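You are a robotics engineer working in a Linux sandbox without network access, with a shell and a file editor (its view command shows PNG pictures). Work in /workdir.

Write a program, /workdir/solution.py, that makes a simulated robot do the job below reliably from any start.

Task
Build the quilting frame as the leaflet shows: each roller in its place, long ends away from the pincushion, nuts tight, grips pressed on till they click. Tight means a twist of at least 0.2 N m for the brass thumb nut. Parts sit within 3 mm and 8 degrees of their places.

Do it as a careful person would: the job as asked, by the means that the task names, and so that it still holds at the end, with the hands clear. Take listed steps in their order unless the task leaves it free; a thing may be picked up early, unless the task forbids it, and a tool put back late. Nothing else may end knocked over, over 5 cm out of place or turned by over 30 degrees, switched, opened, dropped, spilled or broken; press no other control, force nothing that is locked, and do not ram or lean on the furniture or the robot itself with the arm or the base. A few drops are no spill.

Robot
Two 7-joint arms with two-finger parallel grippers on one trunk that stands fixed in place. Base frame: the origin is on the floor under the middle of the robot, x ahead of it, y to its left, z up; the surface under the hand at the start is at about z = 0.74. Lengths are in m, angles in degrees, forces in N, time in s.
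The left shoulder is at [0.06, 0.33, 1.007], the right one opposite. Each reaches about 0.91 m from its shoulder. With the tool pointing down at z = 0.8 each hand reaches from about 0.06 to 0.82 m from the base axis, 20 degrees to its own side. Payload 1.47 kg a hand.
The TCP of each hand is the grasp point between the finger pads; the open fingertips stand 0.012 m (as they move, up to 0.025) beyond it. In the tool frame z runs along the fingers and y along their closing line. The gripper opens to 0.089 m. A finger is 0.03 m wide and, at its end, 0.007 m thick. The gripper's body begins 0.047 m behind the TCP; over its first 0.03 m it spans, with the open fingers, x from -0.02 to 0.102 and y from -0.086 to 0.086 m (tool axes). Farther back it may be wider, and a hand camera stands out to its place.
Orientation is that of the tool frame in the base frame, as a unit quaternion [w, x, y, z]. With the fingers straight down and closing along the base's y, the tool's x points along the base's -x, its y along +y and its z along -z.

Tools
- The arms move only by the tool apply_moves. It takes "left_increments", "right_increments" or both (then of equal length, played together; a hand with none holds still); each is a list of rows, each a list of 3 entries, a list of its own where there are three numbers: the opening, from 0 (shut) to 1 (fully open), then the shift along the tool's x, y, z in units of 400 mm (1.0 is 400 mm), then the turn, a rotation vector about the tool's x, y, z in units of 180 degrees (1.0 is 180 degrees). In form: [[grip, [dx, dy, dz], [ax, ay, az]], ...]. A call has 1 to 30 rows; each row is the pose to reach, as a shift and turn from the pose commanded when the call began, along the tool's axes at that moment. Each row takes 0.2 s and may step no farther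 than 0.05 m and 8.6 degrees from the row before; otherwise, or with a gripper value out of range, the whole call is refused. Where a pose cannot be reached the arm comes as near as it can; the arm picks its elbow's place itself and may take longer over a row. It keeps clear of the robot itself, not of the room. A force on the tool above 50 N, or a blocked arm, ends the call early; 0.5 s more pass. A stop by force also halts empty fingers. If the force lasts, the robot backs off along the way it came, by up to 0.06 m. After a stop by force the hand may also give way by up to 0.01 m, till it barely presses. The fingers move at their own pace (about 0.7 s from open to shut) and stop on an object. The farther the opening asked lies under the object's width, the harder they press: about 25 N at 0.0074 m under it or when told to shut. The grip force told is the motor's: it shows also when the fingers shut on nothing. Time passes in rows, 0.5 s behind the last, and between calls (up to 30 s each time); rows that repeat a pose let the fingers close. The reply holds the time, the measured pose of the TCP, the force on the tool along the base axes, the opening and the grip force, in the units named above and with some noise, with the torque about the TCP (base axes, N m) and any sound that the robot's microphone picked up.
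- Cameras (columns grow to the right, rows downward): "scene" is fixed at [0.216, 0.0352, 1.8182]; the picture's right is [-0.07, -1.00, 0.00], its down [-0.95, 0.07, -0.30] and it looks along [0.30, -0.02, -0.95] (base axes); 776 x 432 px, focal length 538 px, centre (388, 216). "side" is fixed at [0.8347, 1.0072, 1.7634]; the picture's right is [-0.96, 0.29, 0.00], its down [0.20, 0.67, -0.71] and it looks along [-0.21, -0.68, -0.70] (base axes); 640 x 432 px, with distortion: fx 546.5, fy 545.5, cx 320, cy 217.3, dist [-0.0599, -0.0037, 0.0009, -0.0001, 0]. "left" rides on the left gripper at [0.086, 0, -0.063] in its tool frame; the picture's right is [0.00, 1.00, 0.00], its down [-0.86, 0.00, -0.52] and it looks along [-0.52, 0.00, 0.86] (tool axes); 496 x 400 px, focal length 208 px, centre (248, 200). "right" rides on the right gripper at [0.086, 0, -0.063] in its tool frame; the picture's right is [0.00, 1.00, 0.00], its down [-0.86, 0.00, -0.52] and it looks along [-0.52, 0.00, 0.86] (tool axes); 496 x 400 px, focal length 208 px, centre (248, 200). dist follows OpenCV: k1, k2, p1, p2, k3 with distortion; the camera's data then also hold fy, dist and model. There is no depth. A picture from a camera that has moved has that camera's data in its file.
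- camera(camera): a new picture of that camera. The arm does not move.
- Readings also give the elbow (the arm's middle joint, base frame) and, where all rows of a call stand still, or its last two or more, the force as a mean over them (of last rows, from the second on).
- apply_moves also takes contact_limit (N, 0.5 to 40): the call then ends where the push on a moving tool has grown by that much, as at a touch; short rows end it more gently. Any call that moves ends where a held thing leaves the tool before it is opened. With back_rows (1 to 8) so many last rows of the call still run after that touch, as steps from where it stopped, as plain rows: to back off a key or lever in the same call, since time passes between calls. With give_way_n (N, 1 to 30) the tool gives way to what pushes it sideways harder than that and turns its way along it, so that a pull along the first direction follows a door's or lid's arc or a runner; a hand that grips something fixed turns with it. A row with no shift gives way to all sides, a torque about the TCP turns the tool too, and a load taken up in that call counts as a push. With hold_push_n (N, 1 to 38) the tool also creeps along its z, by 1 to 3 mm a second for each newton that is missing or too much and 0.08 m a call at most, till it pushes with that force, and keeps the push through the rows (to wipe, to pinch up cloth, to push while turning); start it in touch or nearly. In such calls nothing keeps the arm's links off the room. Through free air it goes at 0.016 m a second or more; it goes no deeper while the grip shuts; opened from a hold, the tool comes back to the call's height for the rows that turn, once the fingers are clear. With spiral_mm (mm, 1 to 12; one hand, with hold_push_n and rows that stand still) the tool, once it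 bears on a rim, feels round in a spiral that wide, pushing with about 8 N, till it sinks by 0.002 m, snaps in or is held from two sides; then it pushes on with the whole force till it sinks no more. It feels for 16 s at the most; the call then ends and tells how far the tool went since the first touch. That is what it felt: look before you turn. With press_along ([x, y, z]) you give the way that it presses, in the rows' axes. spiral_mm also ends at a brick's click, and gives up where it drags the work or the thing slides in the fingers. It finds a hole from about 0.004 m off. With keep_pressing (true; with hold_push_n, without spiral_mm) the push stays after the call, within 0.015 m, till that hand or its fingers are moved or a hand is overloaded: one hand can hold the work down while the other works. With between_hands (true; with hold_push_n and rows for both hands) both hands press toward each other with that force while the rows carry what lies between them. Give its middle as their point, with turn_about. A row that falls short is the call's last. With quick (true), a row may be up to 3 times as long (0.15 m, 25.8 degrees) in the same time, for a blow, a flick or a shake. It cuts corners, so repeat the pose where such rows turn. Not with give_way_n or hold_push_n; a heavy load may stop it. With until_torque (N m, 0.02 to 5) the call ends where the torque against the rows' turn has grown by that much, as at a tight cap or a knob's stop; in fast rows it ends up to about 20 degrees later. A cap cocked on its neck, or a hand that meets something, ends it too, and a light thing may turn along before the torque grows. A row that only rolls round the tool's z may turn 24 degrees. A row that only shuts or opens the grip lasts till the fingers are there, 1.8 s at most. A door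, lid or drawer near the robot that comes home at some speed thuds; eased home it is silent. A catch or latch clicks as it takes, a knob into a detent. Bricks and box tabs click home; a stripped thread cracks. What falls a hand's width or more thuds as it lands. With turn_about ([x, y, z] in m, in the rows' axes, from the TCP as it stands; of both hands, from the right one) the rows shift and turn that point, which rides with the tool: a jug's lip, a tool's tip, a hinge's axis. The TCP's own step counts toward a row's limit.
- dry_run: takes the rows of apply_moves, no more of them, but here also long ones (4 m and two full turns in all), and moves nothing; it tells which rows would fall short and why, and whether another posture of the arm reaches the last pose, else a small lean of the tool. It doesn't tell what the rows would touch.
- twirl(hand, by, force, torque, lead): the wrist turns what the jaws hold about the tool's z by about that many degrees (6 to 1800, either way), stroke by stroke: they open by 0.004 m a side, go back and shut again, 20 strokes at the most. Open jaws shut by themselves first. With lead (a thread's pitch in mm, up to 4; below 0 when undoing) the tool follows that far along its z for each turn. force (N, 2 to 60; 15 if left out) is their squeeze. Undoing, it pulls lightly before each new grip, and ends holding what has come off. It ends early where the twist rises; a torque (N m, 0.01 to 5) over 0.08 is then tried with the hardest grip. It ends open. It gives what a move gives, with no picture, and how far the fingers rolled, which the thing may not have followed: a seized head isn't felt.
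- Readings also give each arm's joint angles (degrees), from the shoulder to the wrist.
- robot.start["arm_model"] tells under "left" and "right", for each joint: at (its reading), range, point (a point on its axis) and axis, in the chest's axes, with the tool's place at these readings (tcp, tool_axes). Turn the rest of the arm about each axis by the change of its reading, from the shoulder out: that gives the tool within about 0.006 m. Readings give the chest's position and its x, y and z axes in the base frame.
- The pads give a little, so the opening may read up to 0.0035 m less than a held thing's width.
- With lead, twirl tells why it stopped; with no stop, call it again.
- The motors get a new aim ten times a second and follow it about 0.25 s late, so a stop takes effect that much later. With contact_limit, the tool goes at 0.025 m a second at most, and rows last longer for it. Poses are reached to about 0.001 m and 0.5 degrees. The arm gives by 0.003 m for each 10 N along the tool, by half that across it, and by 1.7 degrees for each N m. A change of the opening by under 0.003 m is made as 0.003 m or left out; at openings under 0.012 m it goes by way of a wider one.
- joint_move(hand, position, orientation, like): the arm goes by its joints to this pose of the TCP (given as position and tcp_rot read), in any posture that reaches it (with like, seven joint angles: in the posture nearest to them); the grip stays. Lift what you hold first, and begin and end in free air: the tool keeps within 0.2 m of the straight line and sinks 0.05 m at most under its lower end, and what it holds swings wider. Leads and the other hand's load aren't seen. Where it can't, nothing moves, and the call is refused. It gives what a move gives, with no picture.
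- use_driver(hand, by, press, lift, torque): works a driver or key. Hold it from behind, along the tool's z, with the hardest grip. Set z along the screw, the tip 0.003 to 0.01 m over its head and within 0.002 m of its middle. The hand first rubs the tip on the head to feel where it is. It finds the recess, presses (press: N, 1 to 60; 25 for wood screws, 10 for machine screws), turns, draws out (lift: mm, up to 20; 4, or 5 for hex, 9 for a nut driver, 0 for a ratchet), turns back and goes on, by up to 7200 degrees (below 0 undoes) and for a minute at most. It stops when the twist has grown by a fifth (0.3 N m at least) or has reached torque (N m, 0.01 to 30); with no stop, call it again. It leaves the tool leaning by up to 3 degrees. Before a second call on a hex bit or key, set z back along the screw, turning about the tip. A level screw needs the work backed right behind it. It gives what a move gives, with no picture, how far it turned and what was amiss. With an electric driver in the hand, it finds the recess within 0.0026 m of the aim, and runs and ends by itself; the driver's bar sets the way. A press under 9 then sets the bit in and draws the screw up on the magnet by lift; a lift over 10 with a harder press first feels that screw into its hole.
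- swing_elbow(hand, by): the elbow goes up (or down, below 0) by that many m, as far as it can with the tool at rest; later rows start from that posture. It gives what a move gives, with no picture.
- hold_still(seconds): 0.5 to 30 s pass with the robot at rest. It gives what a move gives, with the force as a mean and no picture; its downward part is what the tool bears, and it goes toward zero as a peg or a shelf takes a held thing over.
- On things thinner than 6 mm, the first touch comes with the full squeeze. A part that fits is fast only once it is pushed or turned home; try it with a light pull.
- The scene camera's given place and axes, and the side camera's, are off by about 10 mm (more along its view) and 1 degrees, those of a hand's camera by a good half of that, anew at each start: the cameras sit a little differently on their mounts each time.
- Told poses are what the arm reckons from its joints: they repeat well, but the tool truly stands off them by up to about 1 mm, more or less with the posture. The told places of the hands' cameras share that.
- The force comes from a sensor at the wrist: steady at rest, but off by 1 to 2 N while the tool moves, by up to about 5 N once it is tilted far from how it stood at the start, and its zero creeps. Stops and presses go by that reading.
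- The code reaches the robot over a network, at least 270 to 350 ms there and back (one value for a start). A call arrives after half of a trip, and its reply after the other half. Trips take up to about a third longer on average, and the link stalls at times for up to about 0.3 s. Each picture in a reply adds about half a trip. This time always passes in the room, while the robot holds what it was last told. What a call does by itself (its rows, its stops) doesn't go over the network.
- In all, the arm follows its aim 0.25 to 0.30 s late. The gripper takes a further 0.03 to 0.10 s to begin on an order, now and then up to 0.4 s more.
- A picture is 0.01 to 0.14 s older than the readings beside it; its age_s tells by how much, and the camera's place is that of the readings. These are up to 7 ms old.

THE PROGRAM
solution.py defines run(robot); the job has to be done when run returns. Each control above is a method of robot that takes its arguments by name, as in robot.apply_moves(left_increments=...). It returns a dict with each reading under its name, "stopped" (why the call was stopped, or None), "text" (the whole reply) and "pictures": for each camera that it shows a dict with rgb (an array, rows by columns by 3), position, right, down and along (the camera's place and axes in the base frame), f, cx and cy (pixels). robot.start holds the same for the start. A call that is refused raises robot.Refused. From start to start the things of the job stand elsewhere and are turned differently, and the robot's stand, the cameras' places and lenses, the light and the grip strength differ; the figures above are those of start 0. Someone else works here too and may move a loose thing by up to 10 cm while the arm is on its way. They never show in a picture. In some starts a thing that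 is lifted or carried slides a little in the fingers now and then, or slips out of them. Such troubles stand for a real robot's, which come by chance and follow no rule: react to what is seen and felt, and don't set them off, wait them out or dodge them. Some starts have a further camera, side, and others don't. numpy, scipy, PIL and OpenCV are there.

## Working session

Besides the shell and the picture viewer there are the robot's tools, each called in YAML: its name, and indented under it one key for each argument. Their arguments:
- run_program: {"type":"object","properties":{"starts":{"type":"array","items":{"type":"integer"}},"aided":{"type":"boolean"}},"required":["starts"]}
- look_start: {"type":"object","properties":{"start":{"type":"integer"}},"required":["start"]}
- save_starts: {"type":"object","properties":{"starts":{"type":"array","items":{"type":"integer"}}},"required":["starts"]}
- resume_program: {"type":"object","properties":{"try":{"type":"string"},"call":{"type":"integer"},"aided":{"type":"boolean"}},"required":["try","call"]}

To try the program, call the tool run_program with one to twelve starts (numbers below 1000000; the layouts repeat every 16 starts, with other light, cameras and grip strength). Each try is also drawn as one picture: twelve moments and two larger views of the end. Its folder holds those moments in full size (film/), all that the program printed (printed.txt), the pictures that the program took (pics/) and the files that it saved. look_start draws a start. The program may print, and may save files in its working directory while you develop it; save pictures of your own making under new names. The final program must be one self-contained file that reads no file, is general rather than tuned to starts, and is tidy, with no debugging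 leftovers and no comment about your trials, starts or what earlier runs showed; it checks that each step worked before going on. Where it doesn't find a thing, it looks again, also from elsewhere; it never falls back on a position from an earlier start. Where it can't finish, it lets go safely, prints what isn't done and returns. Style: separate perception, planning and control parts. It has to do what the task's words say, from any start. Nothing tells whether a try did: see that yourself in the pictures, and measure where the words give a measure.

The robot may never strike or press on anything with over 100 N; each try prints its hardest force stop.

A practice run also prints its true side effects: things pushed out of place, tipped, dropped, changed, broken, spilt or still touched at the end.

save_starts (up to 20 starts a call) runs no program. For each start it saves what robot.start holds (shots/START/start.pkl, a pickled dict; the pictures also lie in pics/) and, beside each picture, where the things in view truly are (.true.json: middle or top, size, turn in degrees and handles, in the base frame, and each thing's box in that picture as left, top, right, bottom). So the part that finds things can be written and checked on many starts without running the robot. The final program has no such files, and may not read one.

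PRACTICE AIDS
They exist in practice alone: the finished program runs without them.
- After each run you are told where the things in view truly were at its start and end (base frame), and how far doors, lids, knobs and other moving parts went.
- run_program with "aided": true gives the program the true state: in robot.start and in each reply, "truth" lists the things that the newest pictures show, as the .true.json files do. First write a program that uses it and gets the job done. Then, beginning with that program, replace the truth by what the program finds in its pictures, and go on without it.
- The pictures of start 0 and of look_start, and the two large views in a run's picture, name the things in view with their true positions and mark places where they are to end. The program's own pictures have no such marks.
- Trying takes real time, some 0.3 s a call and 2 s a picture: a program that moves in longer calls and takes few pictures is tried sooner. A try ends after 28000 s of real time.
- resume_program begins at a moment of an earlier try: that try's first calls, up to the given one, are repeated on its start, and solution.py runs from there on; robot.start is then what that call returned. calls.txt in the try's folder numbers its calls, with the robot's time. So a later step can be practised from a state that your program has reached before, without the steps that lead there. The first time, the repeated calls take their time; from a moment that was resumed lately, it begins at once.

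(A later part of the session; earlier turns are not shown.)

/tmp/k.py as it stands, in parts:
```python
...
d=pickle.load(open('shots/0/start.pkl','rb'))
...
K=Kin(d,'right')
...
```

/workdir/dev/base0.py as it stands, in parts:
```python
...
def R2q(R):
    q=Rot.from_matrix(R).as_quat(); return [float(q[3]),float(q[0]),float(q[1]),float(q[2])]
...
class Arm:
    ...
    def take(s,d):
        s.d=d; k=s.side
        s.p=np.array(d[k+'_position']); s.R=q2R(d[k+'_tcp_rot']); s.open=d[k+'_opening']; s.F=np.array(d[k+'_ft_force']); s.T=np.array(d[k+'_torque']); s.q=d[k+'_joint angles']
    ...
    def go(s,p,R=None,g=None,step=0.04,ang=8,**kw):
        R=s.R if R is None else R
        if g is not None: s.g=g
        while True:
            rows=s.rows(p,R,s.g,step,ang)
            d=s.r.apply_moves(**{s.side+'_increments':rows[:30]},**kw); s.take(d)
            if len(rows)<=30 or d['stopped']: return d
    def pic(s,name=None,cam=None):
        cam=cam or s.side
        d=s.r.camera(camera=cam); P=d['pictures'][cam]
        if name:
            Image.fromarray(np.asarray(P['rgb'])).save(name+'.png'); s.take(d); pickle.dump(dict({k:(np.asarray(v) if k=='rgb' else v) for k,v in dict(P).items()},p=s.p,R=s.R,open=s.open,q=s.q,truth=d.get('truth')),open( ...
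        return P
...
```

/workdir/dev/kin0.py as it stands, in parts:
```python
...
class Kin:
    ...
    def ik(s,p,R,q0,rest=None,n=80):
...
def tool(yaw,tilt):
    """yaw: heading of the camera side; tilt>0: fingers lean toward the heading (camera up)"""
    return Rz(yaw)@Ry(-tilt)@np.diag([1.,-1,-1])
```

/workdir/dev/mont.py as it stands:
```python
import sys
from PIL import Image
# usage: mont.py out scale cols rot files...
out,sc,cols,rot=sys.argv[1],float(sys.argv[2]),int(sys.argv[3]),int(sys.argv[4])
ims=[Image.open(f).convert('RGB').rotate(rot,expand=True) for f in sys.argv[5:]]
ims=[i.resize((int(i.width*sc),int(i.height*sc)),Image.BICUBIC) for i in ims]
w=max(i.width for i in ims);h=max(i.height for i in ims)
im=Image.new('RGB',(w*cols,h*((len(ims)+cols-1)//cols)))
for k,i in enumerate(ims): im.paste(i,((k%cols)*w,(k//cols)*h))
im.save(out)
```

run_program:
  starts: [3,5,7,13]
  aided: true

```text
start 3: the program crashed; ended at 9 s after 3 calls; force stops 0; side effects: none; picture: runs/004_start3/film.png
truly, at the start (base frame, m): quilting frame base middle [0.657, 0.088, 0.807], turned -90.0 degrees; round leg middle [0.517, 0.233, 0.766], turned -90.0 degrees; round leg middle [0.517, 0.173, 0.766], turned -90.0 degrees; round leg middle [0.517, 0.113, 0.766], turned -90.0 degrees; round leg middle [0.517, 0.053, 0.766], turned -90.0 degrees; notched cheek middle [0.647, -0.147, 0.763], turned -90.0 degrees; top bar middle [0.647, -0.253, 0.752], turned -90.0 degrees; notched cheek middle [0.523, -0.176, 0.763], turned -177.0 degrees; top bar middle [0.602, -0.351, 0.751], turned 116.0 degrees; cloth roller middle [0.617, 0.379, 0.767], turned 90.0 degrees; cloth roller middle [0.617, 0.319, 0.767], turned 90.0 degrees; cloth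 roller middle [0.617, 0.439, 0.767], turned 90.0 degrees; pincushion middle [0.518, -0.002, 0.765], turned -150.0 degrees; brass thumb nut middle [0.425, 0.355, 0.751], turned 153.0 degrees; brass thumb nut middle [0.418, 0.23, 0.747], turned -66.0 degrees; brass thumb nut middle [0.445, 0.014, 0.753], turned 54.0 degrees
truly, at the end (base frame, m): quilting frame base middle [0.657, 0.088, 0.807], turned -90.0 degrees; round leg middle [0.517, 0.233, 0.766], turned -90.0 degrees; round leg middle [0.517, 0.173, 0.766], turned -90.0 degrees; round leg middle [0.517, 0.113, 0.766], turned -90.0 degrees; round leg middle [0.517, 0.053, 0.766], turned -90.0 degrees; notched cheek middle [0.647, -0.147, 0.763], turned -90.0 degrees; top bar middle [0.647, -0.253, 0.752], turned -90.0 degrees; notched cheek middle [0.523, -0.176, 0.763], turned -177.0 degrees; top bar middle [0.602, -0.351, 0.751], turned 116.0 degrees; cloth roller middle [0.617, 0.379, 0.767], turned 90.0 degrees; cloth roller middle [0.617, 0.319, 0.767], turned 90.0 degrees; cloth roller middle [0.617, 0.439, 0.767], turned 90.0 degrees; pincushion middle [0.518, -0.002, 0.765], turned -150.0 degrees; brass thumb nut middle [0.425, 0.355, 0.751], turned 153.0 degrees; brass thumb nut middle [0.418, 0.23, 0.747], turned -66.0 degrees; brass thumb nut middle [0.445, 0.014, 0.753], turned 54.0 degrees
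1798249468.6701605
right t 4.2 real 2.8 want [ 11.3 -43.1   9.1 150.6  -5.5  42.9  22.6] got [10.2, -43.3, 9.9, 150.6, -4.5, 42.9, 22.1] err [ 0.5 -0.2  0.6] None [-0.    -0.001 -0.   ]
left t 8.7 real 2.5 want [  9.3 -10.2  -0.8 140.1 -13.3  19.9  19.8] got [5.2, -10.3, 3.4, 140.2, -10.7, 19.8, 17.7] err [ 0.   0.6 -0.1] None [-0.    -0.001 -0.   ]
Traceback (most recent call last):
  File "solution.py", line 91, in run
    jm(side,np.array([c[0]+dx,c[1]+dy,z]),tool(yaw,tilt)); t=time.time(); A.pic(f'{side}{i}'); print('pic %.1f'%(time.time()-t))
                                                                          ~~~~~^^^^^^^^^^^^^^
  File "solution.py", line 32, in pic
    Image.fromarray(np.asarray(P['rgb'])).save(name+'.png'); s.take(d); pickle.dump(dict({k:(np.asarray(v) if k=='rgb' else v) for k,v in dict(P).items()},p=s.p,R=s.R,open=s.open,q=s.q,truth=d.get('truth')),open(name+'.pkl','wb'))
                                                             ~~~~~~^^^
  File "solution.py", line 16, in take
    s.p=np.array(d[k+'_position']); s.R=q2R(d[k+'_tcp_rot']); s.open=d[k+'_opening']; s.F=np.array(d[k+'_ft_force']); s.T=np.array(d[k+'_torque']); s.q=d[k+'_joint angles']
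                 ~^^^^^^^^^^^^^^^
KeyError: 'left_position'

start 5: the program crashed; ended at 9 s after 3 calls; force stops 0; side effects: none; picture: runs/004_start5/film.png
truly, at the start (base frame, m): quilting frame base middle [0.557, 0.088, 0.807], turned -90.0 degrees; round leg middle [0.313, 0.175, 0.76], turned 16.0 degrees; round leg middle [0.315, -0.094, 0.76], turned 163.0 degrees; round leg middle [0.428, 0.082, 0.766], turned -145.0 degrees; round leg middle [0.367, -0.033, 0.766], turned 28.0 degrees; notched cheek middle [0.503, -0.11, 0.763], turned 85.0 degrees; top bar middle [0.547, -0.253, 0.752], turned -90.0 degrees; notched cheek middle [0.507, -0.186, 0.763], turned -107.0 degrees; top bar middle [0.547, -0.306, 0.752], turned -90.0 degrees; cloth roller middle [0.517, 0.379, 0.767], turned 90.0 degrees; cloth roller middle [0.517, 0.319, 0.767], turned 90.0 degrees; cloth roller middle [0.517, 0.439, 0.767], turned 90.0 degrees; pincushion middle [0.414, -0.047, 0.765], turned -90.0 degrees; brass thumb nut middle [0.316, 0.276, 0.753], turned -89.0 degrees; brass thumb nut middle [0.377, 0.218, 0.753], turned 165.0 degrees; brass thumb nut middle [0.314, 0.115, 0.747], turned 68.0 degrees
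truly, at the end (base frame, m): quilting frame base middle [0.557, 0.088, 0.807], turned -90.0 degrees; round leg middle [0.313, 0.175, 0.76], turned 16.0 degrees; round leg middle [0.315, -0.094, 0.76], turned 163.0 degrees; round leg middle [0.428, 0.082, 0.766], turned -145.0 degrees; round leg middle [0.367, -0.033, 0.766], turned 28.0 degrees; notched cheek middle [0.503, -0.11, 0.763], turned 85.0 degrees; top bar middle [0.547, -0.253, 0.752], turned -90.0 degrees; notched cheek middle [0.507, -0.186, 0.763], turned -107.0 degrees; top bar middle [0.547, -0.306, 0.752], turned -90.0 degrees; cloth roller middle [0.517, 0.379, 0.767], turned 90.0 degrees; cloth roller middle [0.517, 0.319, 0.767], turned 90.0 degrees; cloth roller middle [0.517, 0.439, 0.767], turned 90.0 degrees; pincushion middle [0.414, -0.047, 0.765], turned -90.0 degrees; brass thumb nut middle [0.316, 0.276, 0.753], turned -89.0 degrees; brass thumb nut middle [0.377, 0.218, 0.753], turned 165.0 degrees; brass thumb nut middle [0.314, 0.115, 0.747], turned 68.0 degrees
1798249465.3092656
right t 4.5 real 2.7 want [ 11.3 -43.1   9.1 150.6  -5.5  42.9  22.6] got [11.0, -43.3, 9.4, 150.6, -5.0, 43.0, 22.3] err [-0.8  0.2  0.1] None [0. 0. 0.]
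left t 8.7 real 2.2 want [  6.  -31.7   5.9 157.8  -7.5  23.6  18. ] got [5.4, -31.6, 6.7, 157.5, -6.7, 24.0, 17.4] err [0.1 0.  0.1] None [ 0. -0. -0.]
Traceback (most recent call last):
  File "solution.py", line 91, in run
    jm(side,np.array([c[0]+dx,c[1]+dy,z]),tool(yaw,tilt)); t=time.time(); A.pic(f'{side}{i}'); print('pic %.1f'%(time.time()-t))
                                                                          ~~~~~^^^^^^^^^^^^^^
  File "solution.py", line 32, in pic
    Image.fromarray(np.asarray(P['rgb'])).save(name+'.png'); s.take(d); pickle.dump(dict({k:(np.asarray(v) if k=='rgb' else v) for k,v in dict(P).items()},p=s.p,R=s.R,open=s.open,q=s.q,truth=d.get('truth')),open(name+'.pkl','wb'))
                                                             ~~~~~~^^^
  File "solution.py", line 16, in take
    s.p=np.array(d[k+'_position']); s.R=q2R(d[k+'_tcp_rot']); s.open=d[k+'_opening']; s.F=np.array(d[k+'_ft_force']); s.T=np.array(d[k+'_torque']); s.q=d[k+'_joint angles']
                 ~^^^^^^^^^^^^^^^
KeyError: 'left_position'

start 7: the program crashed; ended at 9 s after 3 calls; force stops 0; side effects: none; picture: runs/004_start7/film.png
truly, at the start (base frame, m): quilting frame base middle [0.607, 0.138, 0.807], turned -90.0 degrees; round leg middle [0.362, 0.063, 0.75], turned -90.0 degrees; round leg middle [0.37, 0.243, 0.76], turned 90.0 degrees; round leg middle [0.417, 0.164, 0.766], turned -46.0 degrees; round leg middle [0.511, -0.055, 0.766], turned 65.0 degrees; notched cheek middle [0.597, -0.097, 0.763], turned -90.0 degrees; top bar middle [0.449, -0.203, 0.752], turned -91.0 degrees; notched cheek middle [0.597, -0.15, 0.763], turned -90.0 degrees; top bar middle [0.597, -0.256, 0.752], turned -90.0 degrees; cloth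 roller middle [0.567, 0.429, 0.767], turned 90.0 degrees; cloth roller middle [0.567, 0.369, 0.767], turned 90.0 degrees; cloth roller middle [0.567, 0.489, 0.767], turned 90.0 degrees; pincushion middle [0.582, -0.2, 0.765], turned -97.0 degrees; brass thumb nut middle [0.386, 0.332, 0.753], turned -74.0 degrees; brass thumb nut middle [0.373, 0.175, 0.748], turned 168.0 degrees; brass thumb nut middle [0.478, 0.213, 0.753], turned 58.0 degrees
truly, at the end (base frame, m): quilting frame base middle [0.607, 0.138, 0.807], turned -90.0 degrees; round leg middle [0.362, 0.063, 0.75], turned -90.0 degrees; round leg middle [0.37, 0.243, 0.76], turned 90.0 degrees; round leg middle [0.417, 0.164, 0.766], turned -46.0 degrees; round leg middle [0.511, -0.055, 0.766], turned 65.0 degrees; notched cheek middle [0.597, -0.097, 0.763], turned -90.0 degrees; top bar middle [0.449, -0.203, 0.752], turned -91.0 degrees; notched cheek middle [0.597, -0.15, 0.763], turned -90.0 degrees; top bar middle [0.597, -0.256, 0.752], turned -90.0 degrees; cloth roller middle [0.567, 0.429, 0.767], turned 90.0 degrees; cloth roller middle [0.567, 0.369, 0.767], turned 90.0 degrees; cloth roller middle [0.567, 0.489, 0.767], turned 90.0 degrees; pincushion middle [0.582, -0.2, 0.765], turned -97.0 degrees; brass thumb nut middle [0.386, 0.332, 0.753], turned -74.0 degrees; brass thumb nut middle [0.373, 0.175, 0.748], turned 168.0 degrees; brass thumb nut middle [0.478, 0.213, 0.753], turned 58.0 degrees
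1798249464.7593827
right t 4.4 real 2.8 want [ 11.3 -43.2   9.1 150.7  -5.5  42.9  22.6] got [10.9, -43.3, 9.3, 150.7, -5.1, 42.9, 22.4] err [-0.4 -0.2 -0.1] None [ 0. -0.  0.]
left t 8.6 real 2.3 want [  5.9 -21.6  -3.1 150.7  -7.3  20.    8.8] got [4.8, -21.6, -2.1, 150.8, -5.7, 19.8, 7.4] err [ 0.1  0.4 -0.2] None [0. 0. 0.]
Traceback (most recent call last):
  File "solution.py", line 91, in run
    jm(side,np.array([c[0]+dx,c[1]+dy,z]),tool(yaw,tilt)); t=time.time(); A.pic(f'{side}{i}'); print('pic %.1f'%(time.time()-t))
                                                                          ~~~~~^^^^^^^^^^^^^^
  File "solution.py", line 32, in pic
    Image.fromarray(np.asarray(P['rgb'])).save(name+'.png'); s.take(d); pickle.dump(dict({k:(np.asarray(v) if k=='rgb' else v) for k,v in dict(P).items()},p=s.p,R=s.R,open=s.open,q=s.q,truth=d.get('truth')),open(name+'.pkl','wb'))
                                                             ~~~~~~^^^
  File "solution.py", line 16, in take
    s.p=np.array(d[k+'_position']); s.R=q2R(d[k+'_tcp_rot']); s.open=d[k+'_opening']; s.F=np.array(d[k+'_ft_force']); s.T=np.array(d[k+'_torque']); s.q=d[k+'_joint angles']
                 ~^^^^^^^^^^^^^^^
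KeyError: 'left_position'

start 13: the program crashed; ended at 9 s after 3 calls; force stops 0; side effects: none; picture: runs/004_start13/film.png
truly, at the start (base frame, m): quilting frame base middle [0.668, 0.074, 0.807], turned -88.0 degrees; round leg middle [0.435, 0.183, 0.766], turned -51.0 degrees; round leg middle [0.457, -0.14, 0.766], turned 66.0 degrees; round leg middle [0.639, -0.157, 0.766], turned -36.0 degrees; round leg middle [0.464, 0.038, 0.766], turned 1.0 degrees; notched cheek middle [0.647, -0.197, 0.763], turned -90.0 degrees; top bar middle [0.647, -0.303, 0.752], turned -90.0 degrees; notched cheek middle [0.647, -0.25, 0.763], turned -90.0 degrees; top bar middle [0.673, -0.44, 0.746], turned -107.0 degrees; cloth roller middle [0.617, 0.329, 0.767], turned 90.0 degrees; cloth roller middle [0.617, 0.269, 0.767], turned 90.0 degrees; cloth roller middle [0.617, 0.389, 0.767], turned 90.0 degrees; pincushion middle [0.501, -0.259, 0.765], turned 164.0 degrees; brass thumb nut middle [0.426, 0.255, 0.751], turned 58.0 degrees; brass thumb nut middle [0.423, 0.134, 0.748], turned 81.0 degrees; brass thumb nut middle [0.423, 0.034, 0.748], turned 1.0 degrees
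truly, at the end (base frame, m): quilting frame base middle [0.668, 0.074, 0.807], turned -88.0 degrees; round leg middle [0.435, 0.183, 0.766], turned -51.0 degrees; round leg middle [0.457, -0.14, 0.766], turned 66.0 degrees; round leg middle [0.639, -0.157, 0.766], turned -36.0 degrees; round leg middle [0.464, 0.038, 0.766], turned 1.0 degrees; notched cheek middle [0.647, -0.197, 0.763], turned -90.0 degrees; top bar middle [0.647, -0.303, 0.752], turned -90.0 degrees; notched cheek middle [0.647, -0.25, 0.763], turned -90.0 degrees; top bar middle [0.673, -0.44, 0.746], turned -107.0 degrees; cloth roller middle [0.617, 0.329, 0.767], turned 90.0 degrees; cloth roller middle [0.617, 0.269, 0.767], turned 90.0 degrees; cloth roller middle [0.617, 0.389, 0.767], turned 90.0 degrees; pincushion middle [0.501, -0.259, 0.765], turned 164.0 degrees; brass thumb nut middle [0.426, 0.255, 0.751], turned 58.0 degrees; brass thumb nut middle [0.423, 0.134, 0.748], turned 81.0 degrees; brass thumb nut middle [0.423, 0.034, 0.748], turned 1.0 degrees
1798249468.369571
right t 4.1 real 2.7 want [ 11.3 -43.1   9.1 150.6  -5.5  42.9  22.6] got [11.2, -43.2, 9.1, 150.6, -5.1, 43.0, 22.3] err [-0.2  0.2  0. ] None [-0.  0. -0.]
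left t 8.7 real 2.5 want [ 10.8  -7.7  -0.8 137.3 -15.2  20.4  22.8] got [13.1, -7.7, -3.2, 137.4, -16.2, 20.3, 23.9] err [0.4 0.1 0.1] None [-0.     0.001 -0.   ]
Traceback (most recent call last):
  File "solution.py", line 91, in run
    jm(side,np.array([c[0]+dx,c[1]+dy,z]),tool(yaw,tilt)); t=time.time(); A.pic(f'{side}{i}'); print('pic %.1f'%(time.time()-t))
                                                                          ~~~~~^^^^^^^^^^^^^^
  File "solution.py", line 32, in pic
    Image.fromarray(np.asarray(P['rgb'])).save(name+'.png'); s.take(d); pickle.dump(dict({k:(np.asarray(v) if k=='rgb' else v) for k,v in dict(P).items()},p=s.p,R=s.R,open=s.open,q=s.q,truth=d.get('truth')),open(name+'.pkl','wb'))
                                                             ~~~~~~^^^
  File "solution.py", line 16, in take
    s.p=np.array(d[k+'_position']); s.R=q2R(d[k+'_tcp_rot']); s.open=d[k+'_opening']; s.F=np.array(d[k+'_ft_force']); s.T=np.array(d[k+'_torque']); s.q=d[k+'_joint angles']
                 ~^^^^^^^^^^^^^^^
KeyError: 'left_position'
```

```bash
cd /workdir; ls runs; for r in runs/*start{3,5,7,13}; do head -1 $r/printed.txt; tail -1 $r/printed.txt; done; cat runs/*start3/printed.txt | head -24
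```

```text
002_start0
003_start0
004_start13
004_start3
004_start5
004_start7
1798249468.6701605
KeyError: 'left_position'
1798249465.3092656
KeyError: 'left_position'
1798249464.7593827
KeyError: 'left_position'
1798249468.369571
KeyError: 'left_position'
1798249468.6701605
right t 4.2 real 2.8 want [ 11.3 -43.1   9.1 150.6  -5.5  42.9  22.6] got [10.2, -43.3, 9.9, 150.6, -4.5, 42.9, 22.1] err [ 0.5 -0.2  0.6] None [-0.    -0.001 -0.   ]
left t 8.7 real 2.5 want [  9.3 -10.2  -0.8 140.1 -13.3  19.9  19.8] got [5.2, -10.3, 3.4, 140.2, -10.7, 19.8, 17.7] err [ 0.   0.6 -0.1] None [-0.    -0.001 -0.   ]
Traceback (most recent call last):
  File "solution.py", line 91, in run
    jm(side,np.array([c[0]+dx,c[1]+dy,z]),tool(yaw,tilt)); t=time.time(); A.pic(f'{side}{i}'); print('pic %.1f'%(time.time()-t))
                                                                          ~~~~~^^^^^^^^^^^^^^
  File "solution.py", line 32, in pic
    Image.fromarray(np.asarray(P['rgb'])).save(name+'.png'); s.take(d); pickle.dump(dict({k:(np.asarray(v) if k=='rgb' else v) for k,v in dict(P).items()},p=s.p,R=s.R,open=s.open,q=s.q,truth=d.get('truth')),open(name+'.pkl','wb'))
                                                             ~~~~~~^^^
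  File "solution.py", line 16, in take
    s.p=np.array(d[k+'_position']); s.R=q2R(d[k+'_tcp_rot']); s.open=d[k+'_opening']; s.F=np.array(d[k+'_ft_force']); s.T=np.array(d[k+'_torque']); s.q=d[k+'_joint angles']
                 ~^^^^^^^^^^^^^^^
KeyError: 'left_position'
```

```bash
cd /workdir; sed -i 's/s.take(d); pickle.dump/pickle.dump/' dev/base0.py
cat dev/base0.py dev/kin0.py > solution.py; cat >> solution.py <<'EOF'
def run(robot):
    np.set_printoptions(precision=3,suppress=True,linewidth=150)
    log=open('log.txt','w')
    arms={k:Arm(robot,k) for k in ('left','right')}; kin={k:Kin(robot.start,k) for k in arms}
    def jm(side,p,R):
        A=arms[side];K=kin[side]
        q,e=K.ik(np.array(p),R,np.radians([20,0,0,100,0,60,0]))
        t=time.time()
        try: d=robot.joint_move(hand=side,position=list(map(float,p)),orientation=R2q(R),like=list(map(float,np.degrees(q))))
        except robot.Refused as ex:
            print('refused',side,p,np.degrees(q),ex,file=log); return
        A.take(d)
        print(side,'t',d['t'],'real %.1f'%(time.time()-t),'want',np.degrees(q).round(1),'got',A.q,'err',(A.p-p)*1000,d['stopped'],file=log,flush=True)
    print(time.time(),file=log)
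    bx,by=[t for t in robot.start['truth'] if 'base' in t['name']][0]['centre'][:2]
    jm('right',[0.42,-0.22,1.05],tool(0,31))
    for side,c in (('left',[bx-0.1,by+0.17]),('right',[bx-0.1,by-0.25])):
        A=arms[side]; sg=1 if side=='left' else -1
        for i,(dx,dy,z,yaw,tilt) in enumerate([(0,0,0.97,0,31),(-0.08,0,0.93,0,31),(0,0.0,0.93,0,0),(0,0,0.93,70,0),(0,0,0.93,-70,0),(0,0,0.93,140*sg,0),(0,0.03,0.93,0,45)]):
            jm(side,np.array([c[0]+dx,c[1]+dy,z]),tool(yaw,tilt)); t=time.time(); A.pic(f'{side}{i}'); print('pic %.1f'%(time.time()-t),file=log)
        for i,y in enumerate([by+0.22,by+0.08,by-0.06] if side=='left' else [by-0.2,by-0.33]):
            if i==0: jm(side,np.array([bx-0.24,y,0.93]),tool(0,31))
            jm(side,np.array([bx-0.24,y,0.84]),tool(0,31)); A.pic(f'{side}c{i}')
        if side=='left':
            A.go(A.p+[0,0,0.12]); jm(side,[0.4,0.45,1.05],tool(0,31))
    print(time.time(),file=log)
EOF
```

```text
(no output)
```

run_program:
  starts: [1,3,4,5,7,8,10,13]
  aided: true

```text
start 1: the program ran to its end; ended at 76 s after 43 calls; force stops 0; side effects: none; picture: runs/005_start1/film.png
truly, at the start (base frame, m): quilting frame base middle [0.557, 0.088, 0.807], turned -90.0 degrees; round leg middle [0.316, 0.132, 0.76], turned -156.0 degrees; round leg middle [0.428, 0.182, 0.766], turned 125.0 degrees; round leg middle [0.37, 0.053, 0.766], turned -86.0 degrees; round leg middle [0.417, 0.053, 0.766], turned -90.0 degrees; notched cheek middle [0.547, -0.147, 0.763], turned -90.0 degrees; top bar middle [0.547, -0.253, 0.752], turned -90.0 degrees; notched cheek middle [0.547, -0.2, 0.763], turned -90.0 degrees; top bar middle [0.558, -0.358, 0.75], turned -104.0 degrees; cloth roller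 middle [0.517, 0.379, 0.767], turned 90.0 degrees; cloth roller middle [0.517, 0.319, 0.767], turned 90.0 degrees; cloth roller middle [0.517, 0.439, 0.767], turned 90.0 degrees; pincushion middle [0.42, -0.079, 0.765], turned -85.0 degrees; brass thumb nut middle [0.314, 0.227, 0.747], turned -130.0 degrees; brass thumb nut middle [0.395, 0.234, 0.753], turned -145.0 degrees; brass thumb nut middle [0.324, 0.054, 0.748], turned -69.0 degrees
truly, at the end (base frame, m): quilting frame base middle [0.557, 0.088, 0.807], turned -90.0 degrees; round leg middle [0.316, 0.132, 0.76], turned -156.0 degrees; round leg middle [0.428, 0.182, 0.766], turned 125.0 degrees; round leg middle [0.37, 0.053, 0.766], turned -86.0 degrees; round leg middle [0.417, 0.053, 0.766], turned -90.0 degrees; notched cheek middle [0.547, -0.147, 0.763], turned -90.0 degrees; top bar middle [0.547, -0.253, 0.752], turned -90.0 degrees; notched cheek middle [0.547, -0.2, 0.763], turned -90.0 degrees; top bar middle [0.558, -0.358, 0.75], turned -104.0 degrees; cloth roller middle [0.517, 0.379, 0.767], turned 90.0 degrees; cloth roller middle [0.517, 0.319, 0.767], turned 90.0 degrees; cloth roller middle [0.517, 0.439, 0.767], turned 90.0 degrees; pincushion middle [0.42, -0.079, 0.765], turned -85.0 degrees; brass thumb nut middle [0.314, 0.227, 0.747], turned -130.0 degrees; brass thumb nut middle [0.395, 0.234, 0.753], turned -145.0 degrees; brass thumb nut middle [0.324, 0.054, 0.748], turned -69.0 degrees

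start 3: the program ran to its end; ended at 78 s after 43 calls; force stops 0; side effects: none; picture: runs/005_start3/film.png
truly, at the start (base frame, m): quilting frame base middle [0.657, 0.088, 0.807], turned -90.0 degrees; round leg middle [0.517, 0.233, 0.766], turned -90.0 degrees; round leg middle [0.517, 0.173, 0.766], turned -90.0 degrees; round leg middle [0.517, 0.113, 0.766], turned -90.0 degrees; round leg middle [0.517, 0.053, 0.766], turned -90.0 degrees; notched cheek middle [0.647, -0.147, 0.763], turned -90.0 degrees; top bar middle [0.647, -0.253, 0.752], turned -90.0 degrees; notched cheek middle [0.523, -0.176, 0.763], turned -177.0 degrees; top bar middle [0.602, -0.351, 0.751], turned 116.0 degrees; cloth roller middle [0.617, 0.379, 0.767], turned 90.0 degrees; cloth roller middle [0.617, 0.319, 0.767], turned 90.0 degrees; cloth roller middle [0.617, 0.439, 0.767], turned 90.0 degrees; pincushion middle [0.518, -0.002, 0.765], turned -150.0 degrees; brass thumb nut middle [0.425, 0.355, 0.751], turned 153.0 degrees; brass thumb nut middle [0.418, 0.23, 0.747], turned -66.0 degrees; brass thumb nut middle [0.445, 0.014, 0.753], turned 54.0 degrees
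truly, at the end (base frame, m): quilting frame base middle [0.657, 0.088, 0.807], turned -90.0 degrees; round leg middle [0.517, 0.233, 0.766], turned -90.0 degrees; round leg middle [0.517, 0.173, 0.766], turned -90.0 degrees; round leg middle [0.517, 0.113, 0.766], turned -90.0 degrees; round leg middle [0.517, 0.053, 0.766], turned -90.0 degrees; notched cheek middle [0.647, -0.147, 0.763], turned -90.0 degrees; top bar middle [0.647, -0.253, 0.752], turned -90.0 degrees; notched cheek middle [0.523, -0.176, 0.763], turned -177.0 degrees; top bar middle [0.602, -0.351, 0.751], turned 116.0 degrees; cloth roller middle [0.617, 0.379, 0.767], turned 90.0 degrees; cloth roller middle [0.617, 0.319, 0.767], turned 90.0 degrees; cloth roller middle [0.617, 0.439, 0.767], turned 90.0 degrees; pincushion middle [0.518, -0.002, 0.765], turned -150.0 degrees; brass thumb nut middle [0.425, 0.355, 0.751], turned 153.0 degrees; brass thumb nut middle [0.418, 0.23, 0.747], turned -66.0 degrees; brass thumb nut middle [0.445, 0.014, 0.753], turned 54.0 degrees

start 4: the program ran to its end; ended at 73 s after 43 calls; force stops 0; side effects: none; picture: runs/005_start4/film.png
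truly, at the start (base frame, m): quilting frame base middle [0.707, 0.138, 0.807], turned -90.0 degrees; round leg middle [0.495, 0.233, 0.766], turned 70.0 degrees; round leg middle [0.567, 0.223, 0.766], turned -90.0 degrees; round leg middle [0.554, -0.047, 0.766], turned -103.0 degrees; round leg middle [0.563, 0.074, 0.766], turned -94.0 degrees; notched cheek middle [0.697, -0.097, 0.763], turned -90.0 degrees; top bar middle [0.697, -0.203, 0.752], turned -90.0 degrees; notched cheek middle [0.697, -0.15, 0.763], turned -90.0 degrees; top bar middle [0.626, -0.295, 0.752], turned -53.0 degrees; cloth roller middle [0.667, 0.429, 0.767], turned 90.0 degrees; cloth roller middle [0.667, 0.369, 0.767], turned 90.0 degrees; cloth roller middle [0.667, 0.489, 0.767], turned 90.0 degrees; pincushion middle [0.564, 0.003, 0.765], turned -90.0 degrees; brass thumb nut middle [0.473, 0.283, 0.748], turned 84.0 degrees; brass thumb nut middle [0.529, 0.285, 0.753], turned 172.0 degrees; brass thumb nut middle [0.472, 0.363, 0.75], turned 81.0 degrees
truly, at the end (base frame, m): quilting frame base middle [0.707, 0.138, 0.807], turned -90.0 degrees; round leg middle [0.495, 0.233, 0.766], turned 70.0 degrees; round leg middle [0.567, 0.223, 0.766], turned -90.0 degrees; round leg middle [0.554, -0.047, 0.766], turned -103.0 degrees; round leg middle [0.563, 0.074, 0.766], turned -94.0 degrees; notched cheek middle [0.697, -0.097, 0.763], turned -90.0 degrees; top bar middle [0.697, -0.203, 0.752], turned -90.0 degrees; notched cheek middle [0.697, -0.15, 0.763], turned -90.0 degrees; top bar middle [0.626, -0.295, 0.752], turned -53.0 degrees; cloth roller middle [0.667, 0.429, 0.767], turned 90.0 degrees; cloth roller middle [0.667, 0.369, 0.767], turned 90.0 degrees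; cloth roller middle [0.667, 0.489, 0.767], turned 90.0 degrees; pincushion middle [0.564, 0.003, 0.765], turned -90.0 degrees; brass thumb nut middle [0.473, 0.283, 0.748], turned 84.0 degrees; brass thumb nut middle [0.529, 0.285, 0.753], turned 172.0 degrees; brass thumb nut middle [0.472, 0.363, 0.75], turned 81.0 degrees

start 5: the program ran to its end; ended at 70 s after 43 calls; force stops 0; side effects: none; picture: runs/005_start5/film.png
truly, at the start (base frame, m): quilting frame base middle [0.557, 0.088, 0.807], turned -90.0 degrees; round leg middle [0.313, 0.175, 0.76], turned 16.0 degrees; round leg middle [0.315, -0.094, 0.76], turned 163.0 degrees; round leg middle [0.428, 0.082, 0.766], turned -145.0 degrees; round leg middle [0.367, -0.033, 0.766], turned 28.0 degrees; notched cheek middle [0.503, -0.11, 0.763], turned 85.0 degrees; top bar middle [0.547, -0.253, 0.752], turned -90.0 degrees; notched cheek middle [0.507, -0.186, 0.763], turned -107.0 degrees; top bar middle [0.547, -0.306, 0.752], turned -90.0 degrees; cloth roller middle [0.517, 0.379, 0.767], turned 90.0 degrees; cloth roller middle [0.517, 0.319, 0.767], turned 90.0 degrees; cloth roller middle [0.517, 0.439, 0.767], turned 90.0 degrees; pincushion middle [0.414, -0.047, 0.765], turned -90.0 degrees; brass thumb nut middle [0.316, 0.276, 0.753], turned -89.0 degrees; brass thumb nut middle [0.377, 0.218, 0.753], turned 165.0 degrees; brass thumb nut middle [0.314, 0.115, 0.747], turned 68.0 degrees
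truly, at the end (base frame, m): quilting frame base middle [0.557, 0.088, 0.807], turned -90.0 degrees; round leg middle [0.313, 0.175, 0.76], turned 16.0 degrees; round leg middle [0.315, -0.094, 0.76], turned 163.0 degrees; round leg middle [0.428, 0.082, 0.766], turned -145.0 degrees; round leg middle [0.367, -0.033, 0.766], turned 28.0 degrees; notched cheek middle [0.503, -0.11, 0.763], turned 85.0 degrees; top bar middle [0.547, -0.253, 0.752], turned -90.0 degrees; notched cheek middle [0.507, -0.186, 0.763], turned -107.0 degrees; top bar middle [0.547, -0.306, 0.752], turned -90.0 degrees; cloth roller middle [0.517, 0.379, 0.767], turned 90.0 degrees; cloth roller middle [0.517, 0.319, 0.767], turned 90.0 degrees; cloth roller middle [0.517, 0.439, 0.767], turned 90.0 degrees; pincushion middle [0.414, -0.047, 0.765], turned -90.0 degrees; brass thumb nut middle [0.316, 0.276, 0.753], turned -89.0 degrees; brass thumb nut middle [0.377, 0.218, 0.753], turned 165.0 degrees; brass thumb nut middle [0.314, 0.115, 0.747], turned 68.0 degrees

start 7: the program ran to its end; ended at 74 s after 43 calls; force stops 0; side effects: none; picture: runs/005_start7/film.png
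truly, at the start (base frame, m): quilting frame base middle [0.607, 0.138, 0.807], turned -90.0 degrees; round leg middle [0.362, 0.063, 0.75], turned -90.0 degrees; round leg middle [0.37, 0.243, 0.76], turned 90.0 degrees; round leg middle [0.417, 0.164, 0.766], turned -46.0 degrees; round leg middle [0.511, -0.055, 0.766], turned 65.0 degrees; notched cheek middle [0.597, -0.097, 0.763], turned -90.0 degrees; top bar middle [0.449, -0.203, 0.752], turned -91.0 degrees; notched cheek middle [0.597, -0.15, 0.763], turned -90.0 degrees; top bar middle [0.597, -0.256, 0.752], turned -90.0 degrees; cloth roller middle [0.567, 0.429, 0.767], turned 90.0 degrees; cloth roller middle [0.567, 0.369, 0.767], turned 90.0 degrees; cloth roller middle [0.567, 0.489, 0.767], turned 90.0 degrees; pincushion middle [0.582, -0.2, 0.765], turned -97.0 degrees; brass thumb nut middle [0.386, 0.332, 0.753], turned -74.0 degrees; brass thumb nut middle [0.373, 0.175, 0.748], turned 168.0 degrees; brass thumb nut middle [0.478, 0.213, 0.753], turned 58.0 degrees
truly, at the end (base frame, m): quilting frame base middle [0.607, 0.138, 0.807], turned -90.0 degrees; round leg middle [0.362, 0.063, 0.75], turned -90.0 degrees; round leg middle [0.37, 0.243, 0.76], turned 90.0 degrees; round leg middle [0.417, 0.164, 0.766], turned -46.0 degrees; round leg middle [0.511, -0.055, 0.766], turned 65.0 degrees; notched cheek middle [0.597, -0.097, 0.763], turned -90.0 degrees; top bar middle [0.449, -0.203, 0.752], turned -91.0 degrees; notched cheek middle [0.597, -0.15, 0.763], turned -90.0 degrees; top bar middle [0.597, -0.256, 0.752], turned -90.0 degrees; cloth roller middle [0.567, 0.429, 0.767], turned 90.0 degrees; cloth roller middle [0.567, 0.369, 0.767], turned 90.0 degrees; cloth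 roller middle [0.567, 0.489, 0.767], turned 90.0 degrees; pincushion middle [0.582, -0.2, 0.765], turned -97.0 degrees; brass thumb nut middle [0.386, 0.332, 0.753], turned -74.0 degrees; brass thumb nut middle [0.373, 0.175, 0.748], turned 168.0 degrees; brass thumb nut middle [0.478, 0.213, 0.753], turned 58.0 degrees

start 8: the program ran to its end; ended at 74 s after 43 calls; force stops 0; side effects: none; picture: runs/005_start8/film.png
truly, at the start (base frame, m): quilting frame base middle [0.557, 0.038, 0.807], turned -90.0 degrees; round leg middle [0.311, 0.247, 0.75], turned 95.0 degrees; round leg middle [0.417, 0.123, 0.766], turned -90.0 degrees; round leg middle [0.404, 0.048, 0.766], turned 106.0 degrees; round leg middle [0.42, -0.212, 0.766], turned 26.0 degrees; notched cheek middle [0.547, -0.197, 0.763], turned -90.0 degrees; top bar middle [0.616, -0.307, 0.752], turned 91.0 degrees; notched cheek middle [0.547, -0.25, 0.763], turned -90.0 degrees; top bar middle [0.547, -0.356, 0.752], turned -90.0 degrees; cloth roller middle [0.517, 0.329, 0.767], turned 90.0 degrees; cloth roller middle [0.517, 0.269, 0.767], turned 90.0 degrees; cloth roller middle [0.517, 0.389, 0.767], turned 90.0 degrees; pincushion middle [0.482, -0.302, 0.765], turned 24.0 degrees; brass thumb nut middle [0.351, 0.1, 0.753], turned 153.0 degrees; brass thumb nut middle [0.318, 0.16, 0.747], turned 110.0 degrees; brass thumb nut middle [0.428, 0.184, 0.753], turned 174.0 degrees
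truly, at the end (base frame, m): quilting frame base middle [0.557, 0.038, 0.807], turned -90.0 degrees; round leg middle [0.311, 0.247, 0.75], turned 95.0 degrees; round leg middle [0.417, 0.123, 0.766], turned -90.0 degrees; round leg middle [0.404, 0.048, 0.766], turned 106.0 degrees; round leg middle [0.42, -0.212, 0.766], turned 26.0 degrees; notched cheek middle [0.547, -0.197, 0.763], turned -90.0 degrees; top bar middle [0.616, -0.307, 0.752], turned 91.0 degrees; notched cheek middle [0.547, -0.25, 0.763], turned -90.0 degrees; top bar middle [0.547, -0.356, 0.752], turned -90.0 degrees; cloth roller middle [0.517, 0.329, 0.767], turned 90.0 degrees; cloth roller middle [0.517, 0.269, 0.767], turned 90.0 degrees; cloth roller middle [0.517, 0.389, 0.767], turned 90.0 degrees; pincushion middle [0.482, -0.302, 0.765], turned 24.0 degrees; brass thumb nut middle [0.351, 0.1, 0.753], turned 153.0 degrees; brass thumb nut middle [0.318, 0.16, 0.747], turned 110.0 degrees; brass thumb nut middle [0.428, 0.184, 0.753], turned 174.0 degrees

start 10: the program ran to its end; ended at 74 s after 43 calls; force stops 0; side effects: none; picture: runs/005_start10/film.png
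truly, at the start (base frame, m): quilting frame base middle [0.607, 0.138, 0.807], turned -90.0 degrees; round leg middle [0.366, 0.25, 0.76], turned -137.0 degrees; round leg middle [0.467, 0.223, 0.766], turned -90.0 degrees; round leg middle [0.483, 0.145, 0.766], turned 15.0 degrees; round leg middle [0.44, 0.069, 0.766], turned 5.0 degrees; notched cheek middle [0.597, -0.097, 0.763], turned -90.0 degrees; top bar middle [0.597, -0.203, 0.752], turned -90.0 degrees; notched cheek middle [0.597, -0.15, 0.763], turned -90.0 degrees; top bar middle [0.573, -0.262, 0.752], turned 95.0 degrees; cloth roller middle [0.567, 0.429, 0.767], turned 90.0 degrees; cloth roller middle [0.567, 0.369, 0.767], turned 90.0 degrees; cloth roller middle [0.567, 0.489, 0.767], turned 90.0 degrees; pincushion middle [0.464, 0.003, 0.765], turned -90.0 degrees; brass thumb nut middle [0.371, 0.119, 0.748], turned 14.0 degrees; brass thumb nut middle [0.385, 0.343, 0.753], turned 172.0 degrees; brass thumb nut middle [0.374, 0.179, 0.751], turned -113.0 degrees
truly, at the end (base frame, m): quilting frame base middle [0.607, 0.138, 0.807], turned -90.0 degrees; round leg middle [0.366, 0.25, 0.76], turned -137.0 degrees; round leg middle [0.467, 0.223, 0.766], turned -90.0 degrees; round leg middle [0.483, 0.145, 0.766], turned 15.0 degrees; round leg middle [0.44, 0.069, 0.766], turned 5.0 degrees; notched cheek middle [0.597, -0.097, 0.763], turned -90.0 degrees; top bar middle [0.597, -0.203, 0.752], turned -90.0 degrees; notched cheek middle [0.597, -0.15, 0.763], turned -90.0 degrees; top bar middle [0.573, -0.262, 0.752], turned 95.0 degrees; cloth roller middle [0.567, 0.429, 0.767], turned 90.0 degrees; cloth roller middle [0.567, 0.369, 0.767], turned 90.0 degrees; cloth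 roller middle [0.567, 0.489, 0.767], turned 90.0 degrees; pincushion middle [0.464, 0.003, 0.765], turned -90.0 degrees; brass thumb nut middle [0.371, 0.119, 0.748], turned 14.0 degrees; brass thumb nut middle [0.385, 0.343, 0.753], turned 172.0 degrees; brass thumb nut middle [0.374, 0.179, 0.751], turned -113.0 degrees

start 13: the program ran to its end; ended at 80 s after 43 calls; force stops 0; side effects: none; picture: runs/005_start13/film.png
truly, at the start (base frame, m): quilting frame base middle [0.668, 0.074, 0.807], turned -88.0 degrees; round leg middle [0.435, 0.183, 0.766], turned -51.0 degrees; round leg middle [0.457, -0.14, 0.766], turned 66.0 degrees; round leg middle [0.639, -0.157, 0.766], turned -36.0 degrees; round leg middle [0.464, 0.038, 0.766], turned 1.0 degrees; notched cheek middle [0.647, -0.197, 0.763], turned -90.0 degrees; top bar middle [0.647, -0.303, 0.752], turned -90.0 degrees; notched cheek middle [0.647, -0.25, 0.763], turned -90.0 degrees; top bar middle [0.673, -0.44, 0.746], turned -107.0 degrees; cloth roller middle [0.617, 0.329, 0.767], turned 90.0 degrees; cloth roller middle [0.617, 0.269, 0.767], turned 90.0 degrees; cloth roller middle [0.617, 0.389, 0.767], turned 90.0 degrees; pincushion middle [0.501, -0.259, 0.765], turned 164.0 degrees; brass thumb nut middle [0.426, 0.255, 0.751], turned 58.0 degrees; brass thumb nut middle [0.423, 0.134, 0.748], turned 81.0 degrees; brass thumb nut middle [0.423, 0.034, 0.748], turned 1.0 degrees
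truly, at the end (base frame, m): quilting frame base middle [0.668, 0.074, 0.807], turned -88.0 degrees; round leg middle [0.435, 0.183, 0.766], turned -51.0 degrees; round leg middle [0.457, -0.14, 0.766], turned 66.0 degrees; round leg middle [0.639, -0.157, 0.766], turned -36.0 degrees; round leg middle [0.464, 0.038, 0.766], turned 1.0 degrees; notched cheek middle [0.647, -0.197, 0.763], turned -90.0 degrees; top bar middle [0.647, -0.303, 0.752], turned -90.0 degrees; notched cheek middle [0.647, -0.25, 0.763], turned -90.0 degrees; top bar middle [0.673, -0.44, 0.746], turned -107.0 degrees; cloth roller middle [0.617, 0.329, 0.767], turned 90.0 degrees; cloth roller middle [0.617, 0.269, 0.767], turned 90.0 degrees; cloth roller middle [0.617, 0.389, 0.767], turned 90.0 degrees; pincushion middle [0.501, -0.259, 0.765], turned 164.0 degrees; brass thumb nut middle [0.426, 0.255, 0.751], turned 58.0 degrees; brass thumb nut middle [0.423, 0.134, 0.748], turned 81.0 degrees; brass thumb nut middle [0.423, 0.034, 0.748], turned 1.0 degrees
```

```bash
cd /workdir; for r in runs/005*; do echo $(head -1 $r/log.txt; tail -1 $r/log.txt); done; cut -c1-60 runs/005_start3/log.txt | head -12; grep -h refused runs/005*/log.txt | cut -c1-300 | head -5
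```

```text
1798249543.2467377 1798249601.8398793
1798249544.4330127 1798249602.3867333
1798249569.9108233 1798249630.2142348
1798249566.6469345 1798249627.5239325
1798249569.7980208 1798249626.5337791
1798249569.4634004 1798249624.4482915
1798249542.7875578 1798249600.178702
1798249539.5760787 1798249600.1271212
1798249566.6469345
right t 4.2 real 2.9 want [ 11.3 -43.1   9.1 150.6  -5.5  42
left t 8.7 real 2.5 want [  9.3 -10.2  -0.8 140.1 -13.3  19.
pic 1.0
left t 10.8 real 1.1 want [  2.3 -21.9   8.2 157.9 -10.7  13
pic 0.6
left t 13.4 real 1.4 want [ 14.2   8.3  -6.2 113.3   1.   58
pic 0.7
left t 16.5 real 1.6 want [ 18.4   8.3 -10.7 113.3   1.8  58
pic 0.7
left t 21.1 real 2.0 want [ 10.    8.2  -1.9 113.3   0.3  58
pic 1.5
refused left [0.317 0.168 0.84 ] [ 10.962 -37.893  43.72  179.281   6.337   8.934  46.45 ] it found no way there; nothing moved
refused right [ 0.317 -0.112  0.84 ] [  2.155 -32.594  57.988 171.607   4.404  10.214  55.473] it found no way there; nothing moved
refused right [ 0.317 -0.242  0.84 ] [ 22.882 -69.383  22.151 179.281   6.623  27.781  30.746] it found no way there; nothing moved
refused left [0.367 0.218 0.84 ] [ -2.954 -28.625  37.433 178.888   7.301  -1.694  27.569] it found no way there; nothing moved
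refused right [ 0.367 -0.192  0.84 ] [ -5.619 -27.918  44.897 176.213   6.252  -0.349  33.751] it found no way there; nothing moved
```

```bash
cd /workdir; python3 dev/mont.py pics/t.png 1 4 180 runs/005_start{3,4,5,13}/{left0,right0}.png runs/005_start{3,4,13,10}/leftc0.png
```

```text
(no output)
```

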